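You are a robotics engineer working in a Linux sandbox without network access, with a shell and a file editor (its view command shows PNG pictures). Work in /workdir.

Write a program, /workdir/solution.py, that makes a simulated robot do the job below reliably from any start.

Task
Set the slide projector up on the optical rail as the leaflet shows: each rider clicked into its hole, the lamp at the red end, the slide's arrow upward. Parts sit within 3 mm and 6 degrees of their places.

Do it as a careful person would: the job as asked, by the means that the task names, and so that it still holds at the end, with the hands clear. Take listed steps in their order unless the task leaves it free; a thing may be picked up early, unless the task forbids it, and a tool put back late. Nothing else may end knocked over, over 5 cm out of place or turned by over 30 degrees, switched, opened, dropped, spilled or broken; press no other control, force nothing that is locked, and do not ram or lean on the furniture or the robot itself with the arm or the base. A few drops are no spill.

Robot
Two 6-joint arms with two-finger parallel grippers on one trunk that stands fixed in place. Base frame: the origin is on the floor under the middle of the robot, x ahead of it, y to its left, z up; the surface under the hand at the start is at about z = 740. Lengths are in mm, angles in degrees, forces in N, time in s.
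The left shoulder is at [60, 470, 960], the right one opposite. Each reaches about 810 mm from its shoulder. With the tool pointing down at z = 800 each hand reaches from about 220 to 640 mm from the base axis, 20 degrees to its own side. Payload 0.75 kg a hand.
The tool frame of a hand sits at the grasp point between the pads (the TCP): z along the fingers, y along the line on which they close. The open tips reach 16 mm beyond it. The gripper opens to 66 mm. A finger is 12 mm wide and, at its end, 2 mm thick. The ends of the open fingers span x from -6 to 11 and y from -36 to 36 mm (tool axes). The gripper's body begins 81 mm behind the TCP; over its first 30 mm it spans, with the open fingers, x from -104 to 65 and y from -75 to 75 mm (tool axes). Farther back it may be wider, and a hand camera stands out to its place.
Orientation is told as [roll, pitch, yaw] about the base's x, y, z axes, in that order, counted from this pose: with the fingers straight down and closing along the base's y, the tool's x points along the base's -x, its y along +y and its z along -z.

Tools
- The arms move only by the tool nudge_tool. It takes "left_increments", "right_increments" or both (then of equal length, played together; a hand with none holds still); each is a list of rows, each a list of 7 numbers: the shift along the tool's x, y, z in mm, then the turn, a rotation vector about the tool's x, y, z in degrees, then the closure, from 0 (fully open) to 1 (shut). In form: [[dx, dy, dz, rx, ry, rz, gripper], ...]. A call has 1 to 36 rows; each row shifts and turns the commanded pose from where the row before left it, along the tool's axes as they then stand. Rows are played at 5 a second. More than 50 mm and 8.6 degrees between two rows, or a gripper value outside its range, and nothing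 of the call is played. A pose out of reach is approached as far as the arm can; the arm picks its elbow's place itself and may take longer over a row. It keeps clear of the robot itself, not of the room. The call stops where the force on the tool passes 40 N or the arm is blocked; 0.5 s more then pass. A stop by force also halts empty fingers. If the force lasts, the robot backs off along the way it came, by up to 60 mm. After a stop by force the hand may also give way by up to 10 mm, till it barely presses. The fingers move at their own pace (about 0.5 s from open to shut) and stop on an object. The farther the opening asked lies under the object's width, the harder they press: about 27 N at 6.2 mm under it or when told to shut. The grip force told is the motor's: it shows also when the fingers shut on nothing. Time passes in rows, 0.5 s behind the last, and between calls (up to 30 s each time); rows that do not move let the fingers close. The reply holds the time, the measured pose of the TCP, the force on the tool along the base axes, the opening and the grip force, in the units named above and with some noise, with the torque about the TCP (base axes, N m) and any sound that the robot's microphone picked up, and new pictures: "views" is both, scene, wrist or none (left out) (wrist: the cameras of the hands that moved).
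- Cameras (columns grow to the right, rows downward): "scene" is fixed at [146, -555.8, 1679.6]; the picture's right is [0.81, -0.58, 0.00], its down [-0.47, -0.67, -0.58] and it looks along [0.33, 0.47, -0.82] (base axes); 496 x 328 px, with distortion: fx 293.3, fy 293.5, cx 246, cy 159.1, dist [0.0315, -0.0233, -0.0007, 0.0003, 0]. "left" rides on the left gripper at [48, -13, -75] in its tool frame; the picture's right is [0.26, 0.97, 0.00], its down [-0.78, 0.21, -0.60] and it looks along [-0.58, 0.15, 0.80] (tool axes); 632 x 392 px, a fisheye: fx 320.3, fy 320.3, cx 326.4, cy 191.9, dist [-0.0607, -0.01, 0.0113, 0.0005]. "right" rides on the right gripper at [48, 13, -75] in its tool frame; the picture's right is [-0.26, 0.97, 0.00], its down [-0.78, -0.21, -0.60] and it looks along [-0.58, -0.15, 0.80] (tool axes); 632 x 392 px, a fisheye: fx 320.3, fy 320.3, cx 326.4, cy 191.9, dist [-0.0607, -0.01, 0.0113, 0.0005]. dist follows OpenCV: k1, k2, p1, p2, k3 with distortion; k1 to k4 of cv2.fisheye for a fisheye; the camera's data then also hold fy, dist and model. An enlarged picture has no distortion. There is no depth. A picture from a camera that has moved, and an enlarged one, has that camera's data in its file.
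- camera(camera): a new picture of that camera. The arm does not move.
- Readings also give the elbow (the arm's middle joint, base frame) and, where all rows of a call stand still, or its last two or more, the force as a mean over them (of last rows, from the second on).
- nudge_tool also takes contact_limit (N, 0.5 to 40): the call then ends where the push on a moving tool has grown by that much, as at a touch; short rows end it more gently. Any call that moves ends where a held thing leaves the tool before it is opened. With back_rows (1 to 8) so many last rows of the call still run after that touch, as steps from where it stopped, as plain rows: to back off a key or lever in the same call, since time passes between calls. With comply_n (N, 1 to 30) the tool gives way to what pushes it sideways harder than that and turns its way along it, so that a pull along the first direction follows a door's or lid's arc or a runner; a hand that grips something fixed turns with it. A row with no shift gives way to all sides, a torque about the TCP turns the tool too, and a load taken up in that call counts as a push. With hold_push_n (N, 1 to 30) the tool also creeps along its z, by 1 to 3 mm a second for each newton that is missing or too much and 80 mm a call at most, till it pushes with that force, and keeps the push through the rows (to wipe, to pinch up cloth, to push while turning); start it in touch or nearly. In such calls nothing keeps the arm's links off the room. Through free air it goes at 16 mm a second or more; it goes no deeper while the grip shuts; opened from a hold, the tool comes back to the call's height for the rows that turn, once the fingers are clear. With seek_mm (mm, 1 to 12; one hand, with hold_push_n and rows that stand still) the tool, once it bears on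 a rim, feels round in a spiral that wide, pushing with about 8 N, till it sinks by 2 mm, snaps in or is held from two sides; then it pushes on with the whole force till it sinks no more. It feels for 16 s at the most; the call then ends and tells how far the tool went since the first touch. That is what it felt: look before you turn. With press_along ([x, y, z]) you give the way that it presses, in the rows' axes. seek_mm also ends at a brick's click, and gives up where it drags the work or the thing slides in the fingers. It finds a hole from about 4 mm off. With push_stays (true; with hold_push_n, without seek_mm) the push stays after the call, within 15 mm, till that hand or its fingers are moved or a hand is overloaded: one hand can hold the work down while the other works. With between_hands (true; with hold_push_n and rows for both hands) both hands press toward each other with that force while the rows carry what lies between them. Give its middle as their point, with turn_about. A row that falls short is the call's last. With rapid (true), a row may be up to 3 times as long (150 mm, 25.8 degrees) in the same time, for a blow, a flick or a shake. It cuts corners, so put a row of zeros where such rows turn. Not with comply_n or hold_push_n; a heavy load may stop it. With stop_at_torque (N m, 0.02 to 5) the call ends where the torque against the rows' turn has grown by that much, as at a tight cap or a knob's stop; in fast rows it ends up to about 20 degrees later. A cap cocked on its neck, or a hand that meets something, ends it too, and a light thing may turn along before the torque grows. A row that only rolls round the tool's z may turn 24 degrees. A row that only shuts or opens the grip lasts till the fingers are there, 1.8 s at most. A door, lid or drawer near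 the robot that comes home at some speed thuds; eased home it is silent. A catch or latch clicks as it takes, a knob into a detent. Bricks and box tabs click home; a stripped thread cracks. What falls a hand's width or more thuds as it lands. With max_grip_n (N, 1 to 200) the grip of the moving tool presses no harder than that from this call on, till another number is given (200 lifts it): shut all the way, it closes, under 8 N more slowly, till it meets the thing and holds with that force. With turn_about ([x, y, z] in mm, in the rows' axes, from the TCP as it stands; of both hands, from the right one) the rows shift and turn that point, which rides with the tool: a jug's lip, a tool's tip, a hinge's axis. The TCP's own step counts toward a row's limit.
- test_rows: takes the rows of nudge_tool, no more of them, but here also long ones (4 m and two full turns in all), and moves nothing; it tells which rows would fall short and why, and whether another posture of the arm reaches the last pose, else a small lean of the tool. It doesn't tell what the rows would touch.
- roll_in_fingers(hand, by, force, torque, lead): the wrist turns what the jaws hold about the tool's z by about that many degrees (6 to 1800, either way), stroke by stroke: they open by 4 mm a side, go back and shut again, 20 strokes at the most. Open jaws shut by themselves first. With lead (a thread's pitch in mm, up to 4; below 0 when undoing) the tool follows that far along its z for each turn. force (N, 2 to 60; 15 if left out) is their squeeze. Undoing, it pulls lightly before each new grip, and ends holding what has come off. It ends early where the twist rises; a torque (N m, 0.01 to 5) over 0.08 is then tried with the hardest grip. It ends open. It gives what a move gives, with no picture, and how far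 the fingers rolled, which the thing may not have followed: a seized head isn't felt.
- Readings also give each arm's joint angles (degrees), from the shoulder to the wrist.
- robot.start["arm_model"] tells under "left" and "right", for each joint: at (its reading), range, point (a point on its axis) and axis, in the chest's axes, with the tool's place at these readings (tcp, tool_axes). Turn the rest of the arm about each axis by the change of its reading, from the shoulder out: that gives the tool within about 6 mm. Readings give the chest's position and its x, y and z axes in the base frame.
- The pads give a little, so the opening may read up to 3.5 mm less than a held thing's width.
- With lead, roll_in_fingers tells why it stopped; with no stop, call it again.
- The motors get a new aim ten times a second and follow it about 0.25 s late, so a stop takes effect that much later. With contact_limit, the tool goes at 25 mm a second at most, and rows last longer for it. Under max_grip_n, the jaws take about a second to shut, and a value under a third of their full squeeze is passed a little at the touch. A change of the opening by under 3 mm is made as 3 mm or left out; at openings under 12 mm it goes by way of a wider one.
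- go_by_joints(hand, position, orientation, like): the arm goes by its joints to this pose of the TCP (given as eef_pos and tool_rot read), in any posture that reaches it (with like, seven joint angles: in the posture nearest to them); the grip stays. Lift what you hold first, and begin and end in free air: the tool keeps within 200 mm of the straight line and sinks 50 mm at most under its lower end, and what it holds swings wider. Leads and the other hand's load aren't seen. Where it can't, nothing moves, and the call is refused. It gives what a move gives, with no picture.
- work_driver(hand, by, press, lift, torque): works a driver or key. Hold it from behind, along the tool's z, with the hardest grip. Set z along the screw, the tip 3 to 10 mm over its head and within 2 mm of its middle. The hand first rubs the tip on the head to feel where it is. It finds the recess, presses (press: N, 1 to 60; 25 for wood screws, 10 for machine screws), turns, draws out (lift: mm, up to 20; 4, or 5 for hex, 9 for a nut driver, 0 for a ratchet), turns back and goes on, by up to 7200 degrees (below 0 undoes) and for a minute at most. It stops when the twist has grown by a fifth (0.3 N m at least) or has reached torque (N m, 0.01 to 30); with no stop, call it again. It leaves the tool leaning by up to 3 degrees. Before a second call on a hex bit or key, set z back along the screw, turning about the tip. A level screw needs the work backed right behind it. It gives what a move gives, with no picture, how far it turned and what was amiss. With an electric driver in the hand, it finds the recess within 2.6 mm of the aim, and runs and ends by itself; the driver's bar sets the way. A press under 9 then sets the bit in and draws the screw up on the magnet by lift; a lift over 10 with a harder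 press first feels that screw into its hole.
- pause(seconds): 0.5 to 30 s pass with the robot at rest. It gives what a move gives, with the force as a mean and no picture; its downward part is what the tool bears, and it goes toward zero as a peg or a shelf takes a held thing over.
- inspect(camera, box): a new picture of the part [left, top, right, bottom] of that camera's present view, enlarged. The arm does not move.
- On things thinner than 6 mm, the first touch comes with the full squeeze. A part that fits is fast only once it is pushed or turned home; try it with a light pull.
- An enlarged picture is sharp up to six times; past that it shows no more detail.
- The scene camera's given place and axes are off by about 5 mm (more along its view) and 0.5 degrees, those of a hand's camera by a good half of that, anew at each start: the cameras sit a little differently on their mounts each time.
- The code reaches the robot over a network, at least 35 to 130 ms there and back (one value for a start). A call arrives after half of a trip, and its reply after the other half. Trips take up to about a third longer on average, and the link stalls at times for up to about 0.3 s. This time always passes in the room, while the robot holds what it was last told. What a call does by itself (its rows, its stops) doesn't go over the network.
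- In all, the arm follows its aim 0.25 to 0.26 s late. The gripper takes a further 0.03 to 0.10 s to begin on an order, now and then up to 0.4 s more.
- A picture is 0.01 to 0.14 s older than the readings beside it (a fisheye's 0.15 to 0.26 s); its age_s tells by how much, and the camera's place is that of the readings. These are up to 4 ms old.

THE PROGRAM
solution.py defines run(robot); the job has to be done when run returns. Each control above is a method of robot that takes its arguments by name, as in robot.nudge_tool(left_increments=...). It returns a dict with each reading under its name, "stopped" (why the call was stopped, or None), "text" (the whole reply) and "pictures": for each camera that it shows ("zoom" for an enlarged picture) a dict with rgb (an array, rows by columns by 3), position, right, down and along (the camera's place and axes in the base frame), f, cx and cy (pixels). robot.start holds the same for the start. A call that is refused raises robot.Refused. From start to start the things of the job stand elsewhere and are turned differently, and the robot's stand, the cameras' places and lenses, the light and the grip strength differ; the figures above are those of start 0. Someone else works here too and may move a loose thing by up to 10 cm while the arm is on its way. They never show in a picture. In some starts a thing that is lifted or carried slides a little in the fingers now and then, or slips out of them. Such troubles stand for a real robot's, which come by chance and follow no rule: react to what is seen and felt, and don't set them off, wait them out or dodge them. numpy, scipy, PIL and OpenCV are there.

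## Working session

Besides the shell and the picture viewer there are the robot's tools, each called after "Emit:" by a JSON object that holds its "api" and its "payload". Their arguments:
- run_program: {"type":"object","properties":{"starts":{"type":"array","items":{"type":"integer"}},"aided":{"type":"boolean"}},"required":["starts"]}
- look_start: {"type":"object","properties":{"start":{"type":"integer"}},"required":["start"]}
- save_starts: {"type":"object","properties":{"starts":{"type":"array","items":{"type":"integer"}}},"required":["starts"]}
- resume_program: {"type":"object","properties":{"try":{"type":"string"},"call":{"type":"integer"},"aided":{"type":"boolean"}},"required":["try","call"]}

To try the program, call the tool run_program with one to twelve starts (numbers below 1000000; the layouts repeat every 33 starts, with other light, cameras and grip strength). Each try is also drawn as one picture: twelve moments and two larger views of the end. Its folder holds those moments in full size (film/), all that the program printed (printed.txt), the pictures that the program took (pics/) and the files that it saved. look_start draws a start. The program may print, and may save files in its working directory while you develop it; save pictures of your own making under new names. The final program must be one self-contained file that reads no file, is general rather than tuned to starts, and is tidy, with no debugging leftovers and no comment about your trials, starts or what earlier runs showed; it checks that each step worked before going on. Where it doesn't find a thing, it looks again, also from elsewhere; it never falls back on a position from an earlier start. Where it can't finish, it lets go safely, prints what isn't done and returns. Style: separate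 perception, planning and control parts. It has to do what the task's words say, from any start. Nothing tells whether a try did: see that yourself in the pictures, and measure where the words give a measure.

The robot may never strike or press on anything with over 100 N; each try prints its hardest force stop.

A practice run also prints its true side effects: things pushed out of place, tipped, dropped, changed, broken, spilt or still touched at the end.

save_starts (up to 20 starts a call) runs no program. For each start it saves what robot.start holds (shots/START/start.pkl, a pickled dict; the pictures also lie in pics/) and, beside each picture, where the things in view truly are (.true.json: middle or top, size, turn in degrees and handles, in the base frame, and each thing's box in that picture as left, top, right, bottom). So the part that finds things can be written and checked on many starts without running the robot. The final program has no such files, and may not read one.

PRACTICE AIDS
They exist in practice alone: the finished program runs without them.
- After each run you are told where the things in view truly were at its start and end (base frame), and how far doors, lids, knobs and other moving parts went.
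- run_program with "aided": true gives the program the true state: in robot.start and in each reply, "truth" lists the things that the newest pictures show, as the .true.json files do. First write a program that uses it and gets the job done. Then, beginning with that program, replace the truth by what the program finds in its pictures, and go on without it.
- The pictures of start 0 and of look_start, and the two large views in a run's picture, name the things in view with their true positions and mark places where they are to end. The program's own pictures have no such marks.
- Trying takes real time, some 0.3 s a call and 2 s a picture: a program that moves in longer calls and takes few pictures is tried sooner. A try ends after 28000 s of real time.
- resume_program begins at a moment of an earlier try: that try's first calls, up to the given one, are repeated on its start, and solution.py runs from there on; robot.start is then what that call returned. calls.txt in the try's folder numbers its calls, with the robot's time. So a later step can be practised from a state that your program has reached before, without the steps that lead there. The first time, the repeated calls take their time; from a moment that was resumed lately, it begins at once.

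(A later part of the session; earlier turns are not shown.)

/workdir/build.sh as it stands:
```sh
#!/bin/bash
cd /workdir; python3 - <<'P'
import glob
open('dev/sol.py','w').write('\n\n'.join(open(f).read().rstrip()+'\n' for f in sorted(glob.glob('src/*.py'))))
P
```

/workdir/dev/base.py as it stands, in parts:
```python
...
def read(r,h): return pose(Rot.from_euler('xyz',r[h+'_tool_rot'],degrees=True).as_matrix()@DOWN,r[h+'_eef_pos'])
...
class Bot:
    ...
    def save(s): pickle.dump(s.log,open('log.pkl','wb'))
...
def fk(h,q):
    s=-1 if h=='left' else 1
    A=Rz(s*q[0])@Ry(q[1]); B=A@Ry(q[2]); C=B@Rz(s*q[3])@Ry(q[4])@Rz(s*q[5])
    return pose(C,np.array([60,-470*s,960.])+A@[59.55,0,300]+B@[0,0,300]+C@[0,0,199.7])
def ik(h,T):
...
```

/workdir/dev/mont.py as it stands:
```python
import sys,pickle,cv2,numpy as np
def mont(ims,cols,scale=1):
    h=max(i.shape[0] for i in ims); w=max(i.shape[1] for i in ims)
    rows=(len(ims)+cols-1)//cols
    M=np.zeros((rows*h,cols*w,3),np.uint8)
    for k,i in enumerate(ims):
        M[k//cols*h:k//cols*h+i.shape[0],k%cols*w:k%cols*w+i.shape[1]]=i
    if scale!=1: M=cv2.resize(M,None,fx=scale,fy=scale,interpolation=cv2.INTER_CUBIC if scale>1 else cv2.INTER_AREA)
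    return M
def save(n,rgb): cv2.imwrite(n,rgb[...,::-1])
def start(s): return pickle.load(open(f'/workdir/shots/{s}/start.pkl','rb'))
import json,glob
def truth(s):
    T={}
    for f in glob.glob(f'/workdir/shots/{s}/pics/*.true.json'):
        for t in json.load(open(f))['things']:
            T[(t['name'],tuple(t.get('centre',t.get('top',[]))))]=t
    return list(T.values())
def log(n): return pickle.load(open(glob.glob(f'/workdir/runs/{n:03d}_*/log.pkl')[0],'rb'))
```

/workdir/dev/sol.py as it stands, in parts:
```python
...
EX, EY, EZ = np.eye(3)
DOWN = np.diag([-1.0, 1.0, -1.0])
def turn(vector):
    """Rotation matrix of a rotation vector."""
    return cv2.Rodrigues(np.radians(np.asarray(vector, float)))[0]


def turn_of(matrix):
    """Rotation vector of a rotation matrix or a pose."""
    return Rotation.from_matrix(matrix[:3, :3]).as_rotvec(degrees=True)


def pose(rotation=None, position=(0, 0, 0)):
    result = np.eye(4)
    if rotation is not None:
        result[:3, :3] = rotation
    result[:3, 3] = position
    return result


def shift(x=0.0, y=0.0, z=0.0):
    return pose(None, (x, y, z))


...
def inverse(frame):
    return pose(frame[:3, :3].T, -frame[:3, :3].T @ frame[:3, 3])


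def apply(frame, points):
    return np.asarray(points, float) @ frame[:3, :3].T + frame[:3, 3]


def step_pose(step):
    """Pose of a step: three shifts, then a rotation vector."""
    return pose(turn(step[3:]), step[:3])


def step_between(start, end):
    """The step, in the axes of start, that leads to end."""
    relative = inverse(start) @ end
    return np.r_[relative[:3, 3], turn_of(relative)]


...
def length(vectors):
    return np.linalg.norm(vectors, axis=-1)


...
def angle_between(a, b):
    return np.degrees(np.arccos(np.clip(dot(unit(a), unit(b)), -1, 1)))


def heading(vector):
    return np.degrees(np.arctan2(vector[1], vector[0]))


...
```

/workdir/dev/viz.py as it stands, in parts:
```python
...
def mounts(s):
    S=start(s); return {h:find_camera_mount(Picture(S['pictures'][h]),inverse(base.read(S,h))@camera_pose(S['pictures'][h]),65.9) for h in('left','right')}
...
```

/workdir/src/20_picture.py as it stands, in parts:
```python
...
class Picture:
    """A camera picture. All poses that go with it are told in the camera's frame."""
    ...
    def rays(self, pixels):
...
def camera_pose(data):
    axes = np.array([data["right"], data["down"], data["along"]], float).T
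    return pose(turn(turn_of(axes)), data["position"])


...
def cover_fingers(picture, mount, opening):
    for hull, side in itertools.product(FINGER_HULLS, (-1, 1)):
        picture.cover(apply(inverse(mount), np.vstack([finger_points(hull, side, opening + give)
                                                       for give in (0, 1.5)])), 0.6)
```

View /workdir/tmp/a.png

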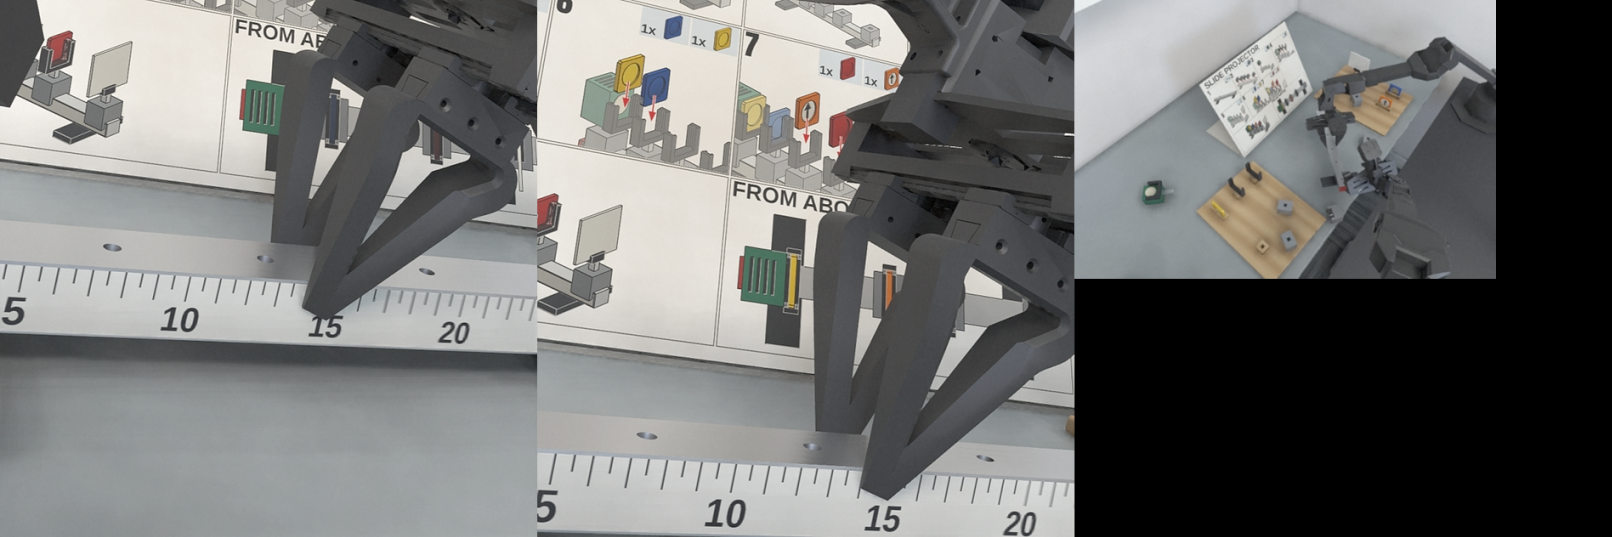

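```bash
cd /workdir
cd dev; cat > t8.py <<'E'
from viz import *
def jac(h,q):
    T=base.fk(h,q); J=[]
    for i in range(6):
        U=base.fk(h,q+np.eye(6)[i]*.01); J.append(np.r_[(U-T)[:3,3]/1000,np.radians(turn_of(U@inverse(T)))]/np.radians(.01))
    return np.array(J).T
for n,s in((6,0),(7,3),(8,3)):
  for h in('right','left'):
    cmd=base.read(start(s),h); E=[];Tq=[]
    for l in log(n):
        if h+'_increments' in l[1]:
            for row in l[1][h+'_increments']: cmd=cmd@step_pose(np.array(row[:6]))
            r=l[2]; q=base.ik(h,base.read(r,h)); E.append(q-base.ik(h,cmd)); Tq.append(jac(h,q).T@np.r_[r[h+'_ft_force'],r[h+'_moment']])
    E=np.array(E);Tq=np.array(Tq)
    if n==8:
        if h=='right': print(np.c_[E,Tq])
        continue
    print(n,h,'K',np.array([np.polyfit(E[:,i],Tq[:,i],1)[0] for i in range(6)]),'r',np.array([np.corrcoef(E[:,i],Tq[:,i])[0,1] for i in range(6)]),'mean',E.mean(0),Tq.mean(0),'sd',E.std(0))
def ortho(p,C,z,x0=100,x1=1050,y0=-850,y1=850,k=2):
    X,Y=np.meshgrid(np.arange(x1,x0,-k),np.arange(y1,y0,-k),indexing='ij'); P=apply(inverse(C),np.stack([X,Y,X*0+z],-1))
    u=cv2.projectPoints(P.reshape(-1,3),np.zeros(3),np.zeros(3),np.array([[p['f'],0,p['cx']],[0,p['fy'],p['cy']],[0,0,1]]),p['dist'])[0].reshape(*X.shape,2)
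    im=cv2.remap(p['rgb'],u.astype(np.float32),None,cv2.INTER_CUBIC); im[(X%100==0)|(Y%100==0)]=(255,0,0); im[(X==500)|(Y==0)]=(0,255,0); return im
ims=[]
for s in(0,15,10,13): p=start(s)['pictures']['scene']; ims.append(ortho(p,camera_pose(p),740))
save('../tmp/a.png',mont(ims,2))
E
python3 t8.py
```

```text
6 right K [-0.28  0.37  1.8   0.01  1.11  0.01] r [-0.12  0.27  0.6   0.04  0.36  0.04] mean [-0.1   0.18  0.03  0.17 -0.04  0.  ] [ 0.02  0.13  0.24 -0.02  0.13 -0.02] sd [0.11 0.34 0.35 0.28 0.2  0.22]
6 left K [ 0.32  2.89  1.36 -0.58  2.28  0.1 ] r [ 0.19  0.36  0.17 -0.8   0.84  0.38] mean [-0.12 -0.21  0.39  0.43  0.24 -0.07] [-0.03  0.19  1.38 -0.01  0.95  0.  ] sd [0.08 0.03 0.06 0.09 0.11 0.11]
7 right K [ 0.07  0.07  1.62  0.06 -0.28  0.  ] r [ 0.04  0.11  0.56  0.28 -0.12  0.03] mean [-0.14 -0.06  0.31  0.67 -0.04 -0.32] [-0.    0.36  0.34  0.    0.19  0.  ] sd [0.23 0.64 0.54 0.61 0.42 0.55]
7 left K [ 0.75  0.13  1.04  0.02 -0.2  -0.03] r [ 0.29  0.16  0.3   0.07 -0.07 -0.21] mean [-0.06  0.29  0.08 -0.21  0.03  0.12] [ 0.03  0.26  0.21 -0.02  0.23  0.  ] sd [0.14 0.7  0.46 0.35 0.4  0.27]
[[ 0.14 -0.72  1.02 -0.19 -0.28  0.21  0.73  1.1   2.47 -0.17  1.74 -0.01]
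 [ 0.17 -0.23 -0.87 -0.04  0.71  0.16  0.25 -1.44 -0.87  0.16 -0.06 -0.04]
 [ 0.22 -0.28 -0.26  0.1   0.19  0.14  0.1  -1.24  0.17 -0.25  0.47  0.01]
 [ 0.14  5.18  0.45  0.26 -0.33 -1.29 -0.92  6.81 -0.62 -0.57 -3.87 -0.14]
 [ 0.14  0.93  0.21 -0.62  0.22  0.28  0.68  7.05  5.3  -0.81  1.66 -0.  ]
 [ 0.07 -0.56 -0.57 -0.45  1.08  0.05 -0.58 -3.76 -0.97  0.01  1.   -0.03]
 [ 0.03 -0.19 -0.53 -0.14  0.44  0.05 -0.24 -0.16  0.23 -0.15  0.38 -0.  ]
 [ 0.    0.7   1.47  0.11 -0.56 -0.16  0.06  1.54  0.38 -0.07 -0.59 -0.01]]
```

View /workdir/tmp/a.png

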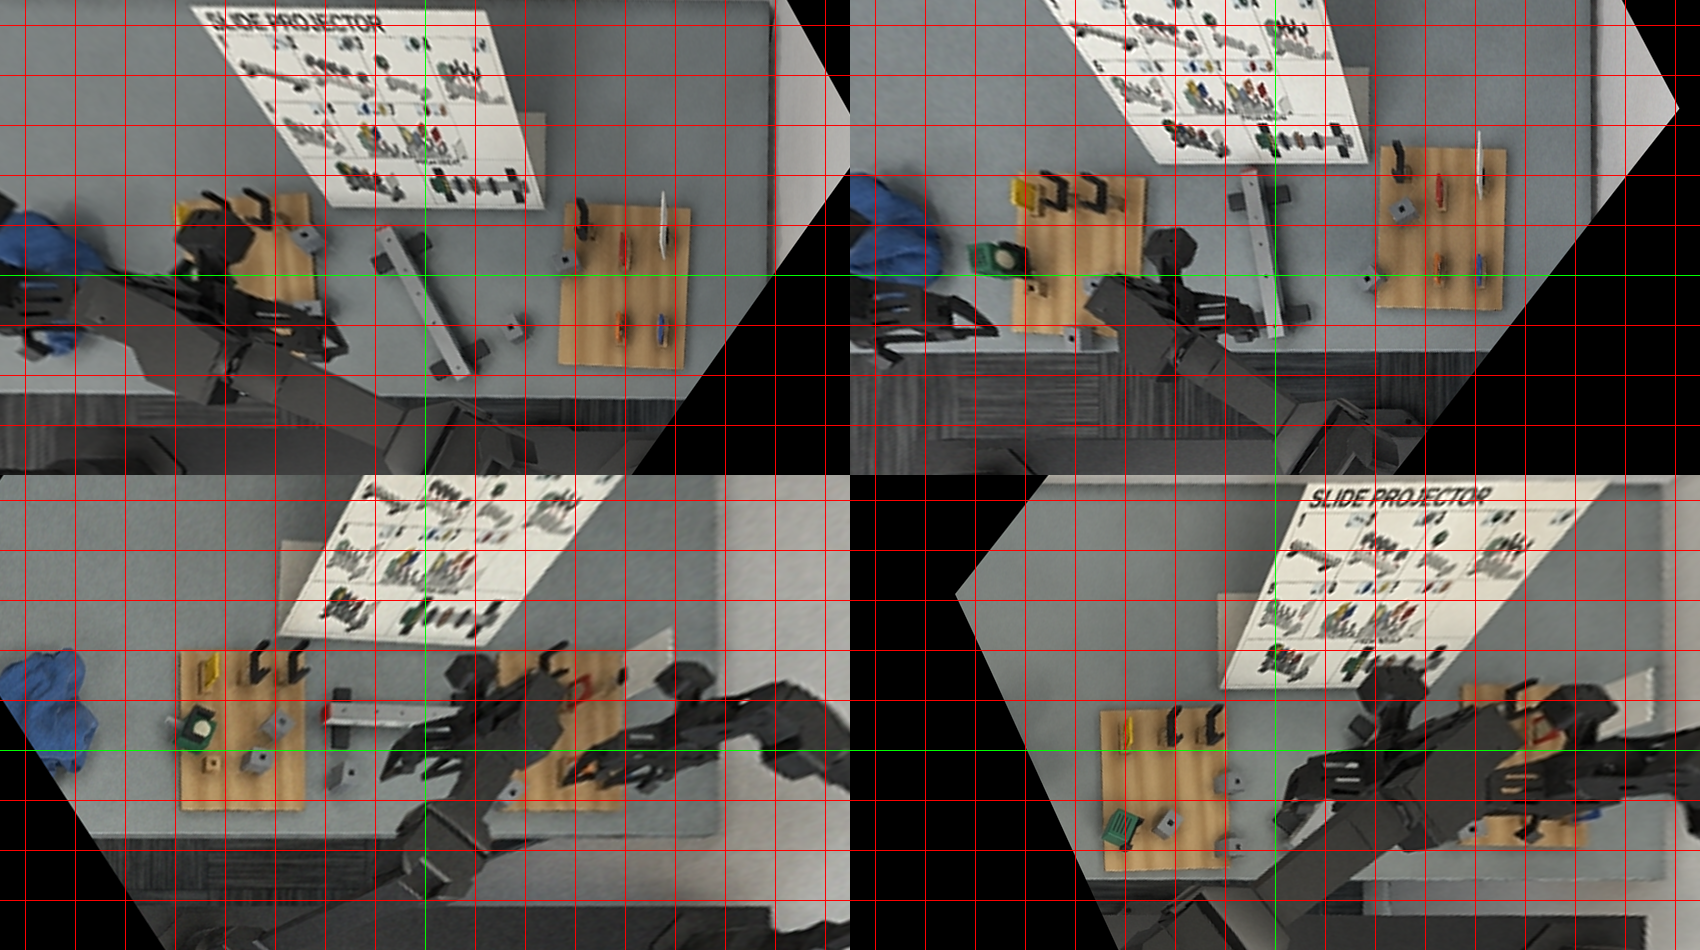

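```bash
cd /workdir
cd dev; cat > t9.py <<'E'
from viz import *
ims=[]
for s,h in((0,'right'),(3,'left'),(17,'left'),(8,'right'),(12,'right'),(30,'left')):
    S=start(s); M=mounts(s)[h]; p=Picture(S['pictures'][h]); cover_fingers(p,M,66)
    L=np.log(cv2.GaussianBlur(p.rgb.astype(np.float32),(0,0),1.5)+10)
    F=L@np.array([[1/3,1/3,1/3],[-.5,1,-.5],[1,0,-1]],np.float32).T
    r,c=np.mgrid[0:392:4,0:632:4]; C=base.read(S,h)@M; d=p.rays(np.stack([c,r],-1))@C[:3,:3].T; X=C[:3,3]+d*((740-C[2,3])/d[...,2:])
    m=(X[...,0]>330)&(X[...,0]<620)&(abs(X[...,1])<600)&(p.usable[r,c]>0)&(abs(F[r,c,2])<.3)
    t=np.median(F[r,c][m],0); print(s,h,t); F=F-t
    ims.append(np.clip(np.stack([128-F[...,1]*2500,128+F[...,0]*100,128-F[...,2]*300],-1),0,255).astype(np.uint8)[:300]*p.usable[:300,:,None])
save('../tmp/a.png',mont(ims,3))
# leaflet corners in the scene picture of start 0
p=start(0)['pictures']['scene']; U=np.array([(720,350),(914,561),(1064,360),(813,157)])/3-1/3
for H in(297,310,320):
  ok,r,t=cv2.solvePnP(np.array([(0,210,0),(0,-210,0),(0,-210,H),(0,210,H)],float),U,np.array([[p['f'],0,p['cx']],[0,p['fy'],p['cy']],[0,0,1]]),p['dist'],flags=cv2.SOLVEPNP_SQPNP)
  print(H,(camera_pose(p)@pose(cv2.Rodrigues(r)[0],t.ravel()))[:3,2:].T.ravel(),abs(cv2.projectPoints(np.array([(0,210,0),(0,-210,0),(0,-210,H),(0,210,H)],float),r,t,np.array([[p['f'],0,p['cx']],[0,p['fy'],p['cy']],[0,0,1]]),p['dist'])[0][:,0]-U).max())
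E
python3 t9.py
```

```text
0 right [ 5.16  0.02 -0.04]
3 left [ 5.25  0.01 -0.03]
17 left [ 5.09  0.02 -0.03]
8 right [ 5.02  0.02 -0.11]
12 right [5.13 0.01 0.02]
30 left [ 5.04  0.03 -0.05]
297 [  0.49  -0.     0.87 628.29 -35.35 754.98] 0.2971393656734733
310 [  0.47  -0.02   0.89 642.22 -21.97 727.26] 0.8749725559139989
320 [  0.44  -0.03   0.9  652.01 -12.63 707.76] 1.2993517644898844
```

View /workdir/tmp/a.png

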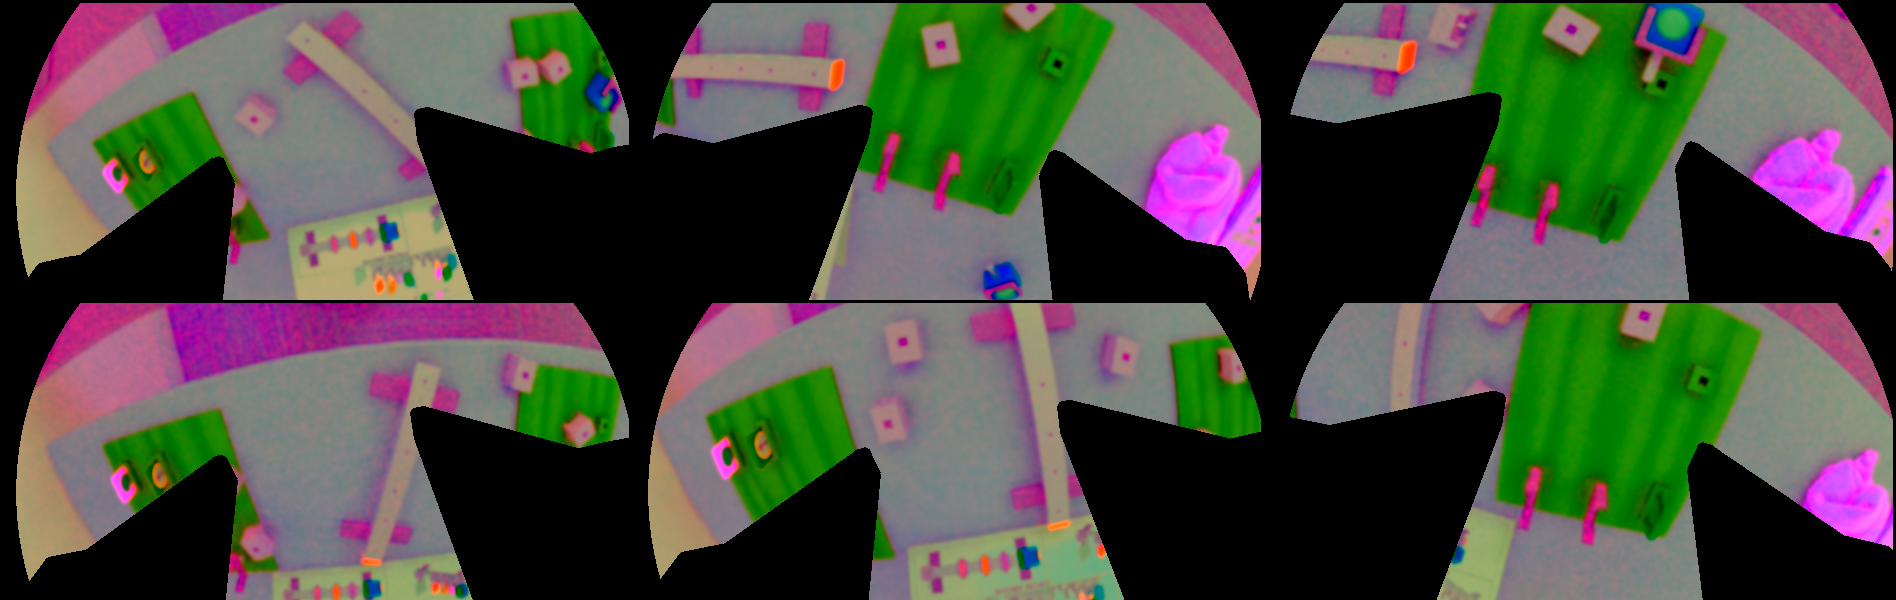

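```bash
cd /workdir
cat > src/05_kin.py <<'E'
class Kinematics:
    """One arm's links. All methods take single poses or stacks of them."""

    LIMITS = np.array([[-170, -100, 15, -165, 14, -168], [170, 68, 174, 165, 120, 168]], float)

    def __init__(self, model, chest):
        points = np.array(model["point"]) + chest
        self.shoulder = points[1]
        self.sense = np.sign(model["axis"][0][2])
        self.upper = length(points[3] - points[1])
        self.fore = length(points[5] - points[3])
        self.hand = length(np.add(model["tcp"], chest) - points[5])
        outward = turn(EZ * self.sense * model["at"][0])[:, 0]
        upper = points[3] - points[1]
        self.crank = heading((upper[2], upper @ outward)) - model["at"][1]

    @staticmethod
    def _turns(axes, *angles):
        angles = np.stack(angles, -1)
        matrices = Rotation.from_euler(axes, angles.reshape(-1, len(axes)), degrees=True).as_matrix()
        return matrices.reshape(*angles.shape[:-1], 3, 3)

    def forward(self, joints):
        q = np.moveaxis(np.asarray(joints, float), -1, 0)
        upper = self._turns("ZY", self.sense * q[0], q[1] + self.crank)
        fore = self._turns("ZY", self.sense * q[0], q[1] + q[2])
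        frame = np.tile(np.eye(4), (*q.shape[1:], 1, 1))
        frame[..., :3, :3] = fore @ self._turns("ZYZ", self.sense * q[3], q[4], self.sense * q[5])
        frame[..., :3, 3] = (self.shoulder + self.upper * upper[..., 2] + self.fore * fore[..., 2]
                             + self.hand * frame[..., :3, 2])
        return frame

    def wrist(self, frame):
        """The wrist's place, counted from the shoulder."""
        return frame[..., :3, 3] - self.hand * frame[..., :3, 2] - self.shoulder

    def solve(self, frame):
        """Joint angles with the elbow up and the wrist bent down; stretched out if the pose is too far."""
        wrist = self.wrist(frame)
        a, b, c = self.upper, self.fore, length(wrist)
        swivel = np.degrees(np.arctan2(wrist[..., 1], wrist[..., 0]))
        rise, bend = np.degrees(np.arccos(np.clip(
            [(a * a + c * c - b * b) / (2 * a * c), (c * c - a * a - b * b) / (2 * a * b)], -1, 1)))
        lean = angle_between(wrist, EZ) - rise
        rest = np.swapaxes(self._turns("ZY", swivel, lean + bend), -1, -2) @ frame[..., :3, :3]
        twist, nod, roll = np.degrees([np.arctan2(rest[..., 1, 2], rest[..., 0, 2]),
                                       np.arccos(np.clip(rest[..., 2, 2], -1, 1)),
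                                       np.arctan2(rest[..., 2, 1], -rest[..., 2, 0])])
        return np.stack([self.sense * swivel, lean - self.crank, bend + self.crank,
                         self.sense * twist, nod, self.sense * roll], -1)

    def strain(self, frame):
        """0 for a comfortable pose, growing near the arm's limits, infinite beyond them."""
        q = self.solve(frame)
        cost = (np.maximum(0, (55 - q[..., 2]) / 22) ** 2 + np.maximum(0, (32 - q[..., 4]) / 14) ** 2
                + np.maximum(0, (abs(q[..., 3]) - 90) / 60) ** 2 + np.maximum(0, (abs(q[..., 5]) - 150) / 15) ** 2)
        return np.where(((q >= self.LIMITS[0]) & (q <= self.LIMITS[1])).all(-1), cost, np.inf)
E
cat > src/60_arm.py <<'E'
# =============================================================================
# Control: moving the arms
# =============================================================================

class Trouble(Exception):
    """A step did not work out."""


class Link:
    """The line to the robot. Keeps the latest readings."""

    def __init__(self, robot):
        self.robot = robot
        self.readings = robot.start

    def call(self, tool, **arguments):
        try:
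            reply = getattr(self.robot, tool)(**arguments)
        except self.robot.Refused as refusal:
            raise Trouble(f"{tool} was refused: {refusal}") from refusal
        if "left_eef_pos" in reply:
            self.readings = reply
        return reply


class Arm:
    """One arm. Poses are true ones: the readings, corrected by the joints' calibrated offsets."""

    def __init__(self, link, name):
        self.link, self.name = link, name
        start = link.robot.start
        self.links = Kinematics(start["arm_model"][name], np.array(start["chest position"]))
        self.side = np.sign(self.links.shoulder[1])
        self.offsets = np.zeros(6)
        self.aim = self.links.solve(self.read_pose)
        self.closure = 0.0
        self.sag = np.zeros(6)
        self.slack = np.array([0.1, 0.55, 0.3, 0.2, 0.25, 0.25])
        self.last_way = np.zeros(6)

    def reading(self, key):
        return self.link.readings[f"{self.name}_{key}"]

    @property
    def read_pose(self):
        rotation = Rotation.from_euler("xyz", self.reading("tool_rot"), degrees=True).as_matrix()
        return pose(rotation @ DOWN, self.reading("eef_pos"))

    @property
    def joints(self):
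        return self.links.solve(self.read_pose)

    @property
    def pose(self):
        return self.links.forward(self.joints + self.offsets)

    @property
    def opening(self):
        return self.reading("grip_width")

    def joints_for(self, frame):
        return self.links.solve(frame) - self.offsets

    def rows_through(self, aims, pace):
        """Rows that take the aim through these joint angles, by at most pace mm a row."""
        rows = []
        for aim in aims:
            for count in itertools.count(max(1, int(np.ceil(abs(aim - self.aim).max() / 12)))):
                frames = self.links.forward(np.linspace(self.aim, aim, count + 1))
                steps = np.array([step_between(a, b) for a, b in zip(frames, frames[1:])])
                if length(steps[:, :3]).max() <= pace and length(steps[:, 3:]).max() <= min(8.4, 1 + pace / 4):
                    break
            rows += [[*step, self.closure] for step in steps.tolist()]
            self.aim = np.array(aim)
        return rows

    def play(self, rows, rest=0, **options):
        rows = rows + [[0.0] * 6 + [self.closure]] * rest
        for first in range(0, len(rows), 36):
            reply = self.link.call("nudge_tool", **{f"{self.name}_increments": rows[first:first + 36]}, **options)
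            if reply["stopped"]:
                self.forget_aim()
                break
        return reply

    def forget_aim(self):
        """For when the robot has changed the commanded pose by itself."""
        self.aim = self.joints
        self.sag, self.last_way = np.zeros(6), np.zeros(6)

    def travel(self, frames, pace=45.0, rest=0):
        """Moves through these poses, straight in joint space."""
        self.sag, self.last_way = np.zeros(6), np.zeros(6)
        reply = self.play(self.rows_through([self.joints_for(frame) for frame in frames], pace), rest)
        if reply["stopped"]:
            raise Trouble(f"the {self.name} arm was stopped: {reply['stopped']}")

    def inch(self, frame, pace=8.0, rest=1):
        """One short move, led by as much as each joint lags through its friction."""
        before, wanted = self.joints, self.joints_for(frame)
        self.sag = np.clip(self.sag, self.aim - before - self.slack, self.aim - before + self.slack)
        way = np.sign(wanted - before) * (abs(wanted - before) > [0.03, 0.1, 0.1, 0.15, 0.12, 0.2])
        aim = np.where(way == 0, self.aim, wanted + self.sag + way * self.slack)
        reply = self.play(self.rows_through([aim], pace), rest)
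        moved = (self.joints - before) * way > [0.04, 0.08, 0.12, 0.2, 0.15, 0.2]
        short = (wanted - self.joints) * way
        reversal = (way * self.last_way < 0) | ((way != 0) & ~moved)
        self.slack = np.clip(self.slack + 0.25 * np.clip(short, -0.4, 0.3) * reversal, 0.02, 1.2)
        self.sag = np.where(moved, self.aim - self.joints - way * self.slack, self.sag)
        self.last_way = np.where(moved, way, self.last_way)
        return reply
E
./build.sh
cat > solution.py <<'E'
import sys; sys.path.insert(0,'/workdir/dev')
from sol import *
np.set_printoptions(precision=2,suppress=True,linewidth=170)
def run(robot):
    a=Arm(Link(robot),'right'); tip=[0,0,55.]
    def show(n,T): print(n,apply(a.pose,tip)-apply(T,tip),turn_of(a.pose@inverse(T)),'gap',a.aim-a.joints,'e',a.joints-a.joints_for(T))
    for T in (pose(turn([0,-25,0])@DOWN,[380,-20,900]),pose(turn([0,0,90])@turn([0,-20,0])@DOWN,[400,-100,860])):
        a.travel([shift(z=25)@T]); show('travel',shift(z=25)@T)
        for z in (15,8,8,8,8,8,4,0):
            a.inch(shift(z=z)@T); show(z,shift(z=z)@T)
        for i in range(2): a.play([],2); show('still',T)
        print(a.slack)
E
```

```text
(no output)
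```

Emit:
{"api": "run_program", "payload": {"starts": [5], "aided": true}}

```text
start 5: the program ran to its end; ended at 28 s after 22 calls; force stops 0; side effects: none; picture: runs/009_start5/film.png
truly, at the start (base frame, mm): optical rail middle [425.0, 4.0, 757.0], turned -91.0 degrees; green lamp house middle [357.0, 420.0, 784.0], turned -90.0 degrees; black mount holder middle [537.0, 299.0, 787.0], turned -97.0 degrees; black mount holder middle [547.0, 374.0, 787.0], turned -97.0 degrees; black mount holder middle [553.0, -227.0, 787.0], turned -90.0 degrees; white screen middle [538.0, -382.0, 805.0], turned -90.0 degrees; yellow filter middle [557.0, 453.0, 774.0], turned -97.0 degrees; blue condenser lens middle [363.0, -382.0, 774.0], turned -90.0 degrees; orange arrow slide middle [363.0, -302.0, 774.0], turned -90.0 degrees; red projection lens middle [513.0, -302.0, 774.0], turned -90.0 degrees; grey rider middle [302.0, 158.0, 759.0], turned -51.0 degrees; grey rider middle [383.0, 302.0, 768.0], turned -85.0 degrees; grey rider middle [309.0, 350.0, 768.0], turned -14.0 degrees; grey rider middle [289.0, -130.0, 759.0], turned 99.0 degrees; grey rider middle [454.0, -245.0, 768.0], turned -101.0 degrees; left optics parts board middle [448.0, 386.0, 753.0], turned -97.0 degrees
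truly, at the end (base frame, mm): optical rail middle [425.0, 4.0, 757.0], turned -91.0 degrees; green lamp house middle [357.0, 420.0, 784.0], turned -90.0 degrees; black mount holder middle [537.0, 299.0, 787.0], turned -97.0 degrees; black mount holder middle [547.0, 374.0, 787.0], turned -97.0 degrees; black mount holder middle [553.0, -227.0, 787.0], turned -90.0 degrees; white screen middle [538.0, -382.0, 805.0], turned -90.0 degrees; yellow filter middle [557.0, 453.0, 774.0], turned -97.0 degrees; blue condenser lens middle [363.0, -382.0, 774.0], turned -90.0 degrees; orange arrow slide middle [363.0, -302.0, 774.0], turned -90.0 degrees; red projection lens middle [513.0, -302.0, 774.0], turned -90.0 degrees; grey rider middle [302.0, 158.0, 759.0], turned -51.0 degrees; grey rider middle [383.0, 302.0, 768.0], turned -85.0 degrees; grey rider middle [309.0, 350.0, 768.0], turned -14.0 degrees; grey rider middle [289.0, -130.0, 759.0], turned 99.0 degrees; grey rider middle [454.0, -245.0, 768.0], turned -101.0 degrees; right optics parts board middle [453.0, -302.0, 753.0], turned -90.0 degrees
0.72 -0.1   0.14] gap [-0.32  0.64 -0.03  0.39  0.1  -0.35] e [ 0.11 -0.69  0.44  0.18 -0.43  0.11]
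8 [-1.94 -4.26 -4.09] [-0.82  0.5  -0.38] gap [-0.3   0.48 -0.49 -0.03  0.06 -0.37] e [-0.02  0.16  0.36  0.11  0.53  0.12]
8 [1.29 2.24 0.04] [ 0.45 -0.1   0.11] gap [-0.24 -0.9  -0.29 -0.    0.2  -0.2 ] e [-0.08  0.13 -0.2   0.08 -0.43 -0.04]
8 [-0.66 -1.56 -2.42] [-0.36  0.3   0.13] gap [ 0.08 -1.    0.17 -0.09  0.24  0.06] e [-0.07  0.1   0.19  0.17  0.06 -0.3 ]
8 [-0.65 -1.8  -1.86] [-0.45  0.4  -0.01] gap [ 0.18 -1.17 -0.31 -0.36 -0.1   0.41] e [-0.09  0.17 -0.08  0.27  0.4  -0.35]
4 [0.26 0.22 2.62] [-0.  -0.3 -0.2] gap [ 0.05 -1.14  0.43 -0.06 -0.44  0.1 ] e [ 0.13 -0.11 -0.22 -0.3   0.34  0.3 ]
0 [0.52 0.77 2.46] [ 0.64  0.1  -0.2 ] gap [-0.12  0.62  0.36 -0.07 -0.18  0.08] e [-0.16 -0.34  0.07  0.36 -0.26  0.04]
still [0.52 0.77 2.46] [ 0.64  0.1  -0.2 ] gap [-0.12  0.62  0.36 -0.07 -0.18  0.08] e [-0.16 -0.34  0.07  0.36 -0.26  0.04]
still [0.52 0.77 2.46] [ 0.64  0.1  -0.2 ] gap [-0.12  0.62  0.36 -0.07 -0.18  0.08] e [-0.16 -0.34  0.07  0.36 -0.26  0.04]
[0.12 0.8  0.31 0.09 0.11 0.33]
travel [-0.44 -0.25 -6.96] [-0.5   0.85 -0.1 ] gap [ 0.08 -1.12  0.56 -0.13 -0.41 -0.09] e [-0.08  1.12 -0.56  0.13  0.41  0.09]
15 [-0.4   0.29  0.63] [0.1 0.  0.3] gap [ 0.14 -1.07  0.58 -0.12 -0.52  0.06] e [-0.02 -0.05 -0.02  0.16  0.11 -0.38]
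8 [-1.33  0.29 -0.27] [0.1 0.  0.1] gap [ 0.04  0.66  0.28 -0.42 -0.3   0.31] e [ 0.09 -0.12  0.3   0.17 -0.22 -0.17]
8 [-0.63 -0.2  -1.2 ] [ 0.  -0.   0.1] gap [-0.13  0.63 -0.56 -0.51  0.12  0.33] e [ 0.02  0.03  0.21  0.09 -0.2  -0.19]
8 [0.63 0.69 0.13] [ 0.1  -0.19  0.13] gap [-0.13  0.62 -0.5  -0.44  0.27  0.31] e [ 0.02  0.04 -0.06  0.02 -0.15 -0.17]
8 [0.63 0.59 0.13] [ 0.1  -0.19  0.13] gap [-0.12  0.63 -0.52 -0.44  0.42  0.32] e [ 0.01  0.03 -0.04  0.02 -0.15 -0.18]
8 [-0.95 -0.57 -0.6 ] [-0.3   0.28  0.3 ] gap [-0.12  0.48 -0.29 -0.3  -0.13  0.21] e [ 0.01  0.18 -0.27 -0.12  0.56 -0.08]
4 [1.99 0.8  1.1 ] [ 0.   -0.19 -0.07] gap [-0.09  0.51  0.64 -0.07 -0.55  0.19] e [-0.02  0.12 -0.46 -0.23  0.14  0.22]
0 [ 0.82 -1.29 -0.93] [-0.1  -0.28 -0.2 ] gap [-0.08  0.61  0.29  0.19 -0.08 -0.12] e [-0.03 -0.1   0.35 -0.26 -0.47  0.18]
still [ 0.82 -1.29 -0.93] [-0.1  -0.28 -0.2 ] gap [-0.08  0.61  0.29  0.19 -0.08 -0.12] e [-0.03 -0.1   0.35 -0.26 -0.47  0.18]
still [ 0.82 -1.29 -0.93] [-0.1  -0.28 -0.2 ] gap [-0.08  0.61  0.29  0.19 -0.08 -0.12] e [-0.03 -0.1   0.35 -0.26 -0.47  0.18]
[0.13 0.83 0.34 0.23 0.17 0.33]
```

```bash
cd /workdir; cat runs/009*/printed.txt
```

```text
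travel [-1.6   0.41 -9.91] [-1.09  0.8  -0.1 ] gap [-0.1  -1.56  1.07 -0.33 -0.83  0.23] e [ 0.1   1.56 -1.07  0.33  0.83 -0.23]
15 [ 0.33 -0.19  1.51] [ 0.27 -0.5  -0.07] gap [-0.21 -1.16  0.47  0.17 -0.33 -0.32] e [ 0.11 -0.41  0.6  -0.5  -0.5   0.57]
8 [-1.51  1.69  4.15] [ 0.72 -0.1   0.14] gap [-0.32  0.64 -0.03  0.39  0.1  -0.35] e [ 0.11 -0.69  0.44  0.18 -0.43  0.11]
8 [-1.94 -4.26 -4.09] [-0.82  0.5  -0.38] gap [-0.3   0.48 -0.49 -0.03  0.06 -0.37] e [-0.02  0.16  0.36  0.11  0.53  0.12]
8 [1.29 2.24 0.04] [ 0.45 -0.1   0.11] gap [-0.24 -0.9  -0.29 -0.    0.2  -0.2 ] e [-0.08  0.13 -0.2   0.08 -0.43 -0.04]
8 [-0.66 -1.56 -2.42] [-0.36  0.3   0.13] gap [ 0.08 -1.    0.17 -0.09  0.24  0.06] e [-0.07  0.1   0.19  0.17  0.06 -0.3 ]
8 [-0.65 -1.8  -1.86] [-0.45  0.4  -0.01] gap [ 0.18 -1.17 -0.31 -0.36 -0.1   0.41] e [-0.09  0.17 -0.08  0.27  0.4  -0.35]
4 [0.26 0.22 2.62] [-0.  -0.3 -0.2] gap [ 0.05 -1.14  0.43 -0.06 -0.44  0.1 ] e [ 0.13 -0.11 -0.22 -0.3   0.34  0.3 ]
0 [0.52 0.77 2.46] [ 0.64  0.1  -0.2 ] gap [-0.12  0.62  0.36 -0.07 -0.18  0.08] e [-0.16 -0.34  0.07  0.36 -0.26  0.04]
still [0.52 0.77 2.46] [ 0.64  0.1  -0.2 ] gap [-0.12  0.62  0.36 -0.07 -0.18  0.08] e [-0.16 -0.34  0.07  0.36 -0.26  0.04]
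still [0.52 0.77 2.46] [ 0.64  0.1  -0.2 ] gap [-0.12  0.62  0.36 -0.07 -0.18  0.08] e [-0.16 -0.34  0.07  0.36 -0.26  0.04]
[0.12 0.8  0.31 0.09 0.11 0.33]
travel [-0.44 -0.25 -6.96] [-0.5   0.85 -0.1 ] gap [ 0.08 -1.12  0.56 -0.13 -0.41 -0.09] e [-0.08  1.12 -0.56  0.13  0.41  0.09]
15 [-0.4   0.29  0.63] [0.1 0.  0.3] gap [ 0.14 -1.07  0.58 -0.12 -0.52  0.06] e [-0.02 -0.05 -0.02  0.16  0.11 -0.38]
8 [-1.33  0.29 -0.27] [0.1 0.  0.1] gap [ 0.04  0.66  0.28 -0.42 -0.3   0.31] e [ 0.09 -0.12  0.3   0.17 -0.22 -0.17]
8 [-0.63 -0.2  -1.2 ] [ 0.  -0.   0.1] gap [-0.13  0.63 -0.56 -0.51  0.12  0.33] e [ 0.02  0.03  0.21  0.09 -0.2  -0.19]
8 [0.63 0.69 0.13] [ 0.1  -0.19  0.13] gap [-0.13  0.62 -0.5  -0.44  0.27  0.31] e [ 0.02  0.04 -0.06  0.02 -0.15 -0.17]
8 [0.63 0.59 0.13] [ 0.1  -0.19  0.13] gap [-0.12  0.63 -0.52 -0.44  0.42  0.32] e [ 0.01  0.03 -0.04  0.02 -0.15 -0.18]
8 [-0.95 -0.57 -0.6 ] [-0.3   0.28  0.3 ] gap [-0.12  0.48 -0.29 -0.3  -0.13  0.21] e [ 0.01  0.18 -0.27 -0.12  0.56 -0.08]
4 [1.99 0.8  1.1 ] [ 0.   -0.19 -0.07] gap [-0.09  0.51  0.64 -0.07 -0.55  0.19] e [-0.02  0.12 -0.46 -0.23  0.14  0.22]
0 [ 0.82 -1.29 -0.93] [-0.1  -0.28 -0.2 ] gap [-0.08  0.61  0.29  0.19 -0.08 -0.12] e [-0.03 -0.1   0.35 -0.26 -0.47  0.18]
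still [ 0.82 -1.29 -0.93] [-0.1  -0.28 -0.2 ] gap [-0.08  0.61  0.29  0.19 -0.08 -0.12] e [-0.03 -0.1   0.35 -0.26 -0.47  0.18]
still [ 0.82 -1.29 -0.93] [-0.1  -0.28 -0.2 ] gap [-0.08  0.61  0.29  0.19 -0.08 -0.12] e [-0.03 -0.1   0.35 -0.26 -0.47  0.18]
[0.13 0.83 0.34 0.23 0.17 0.33]
```

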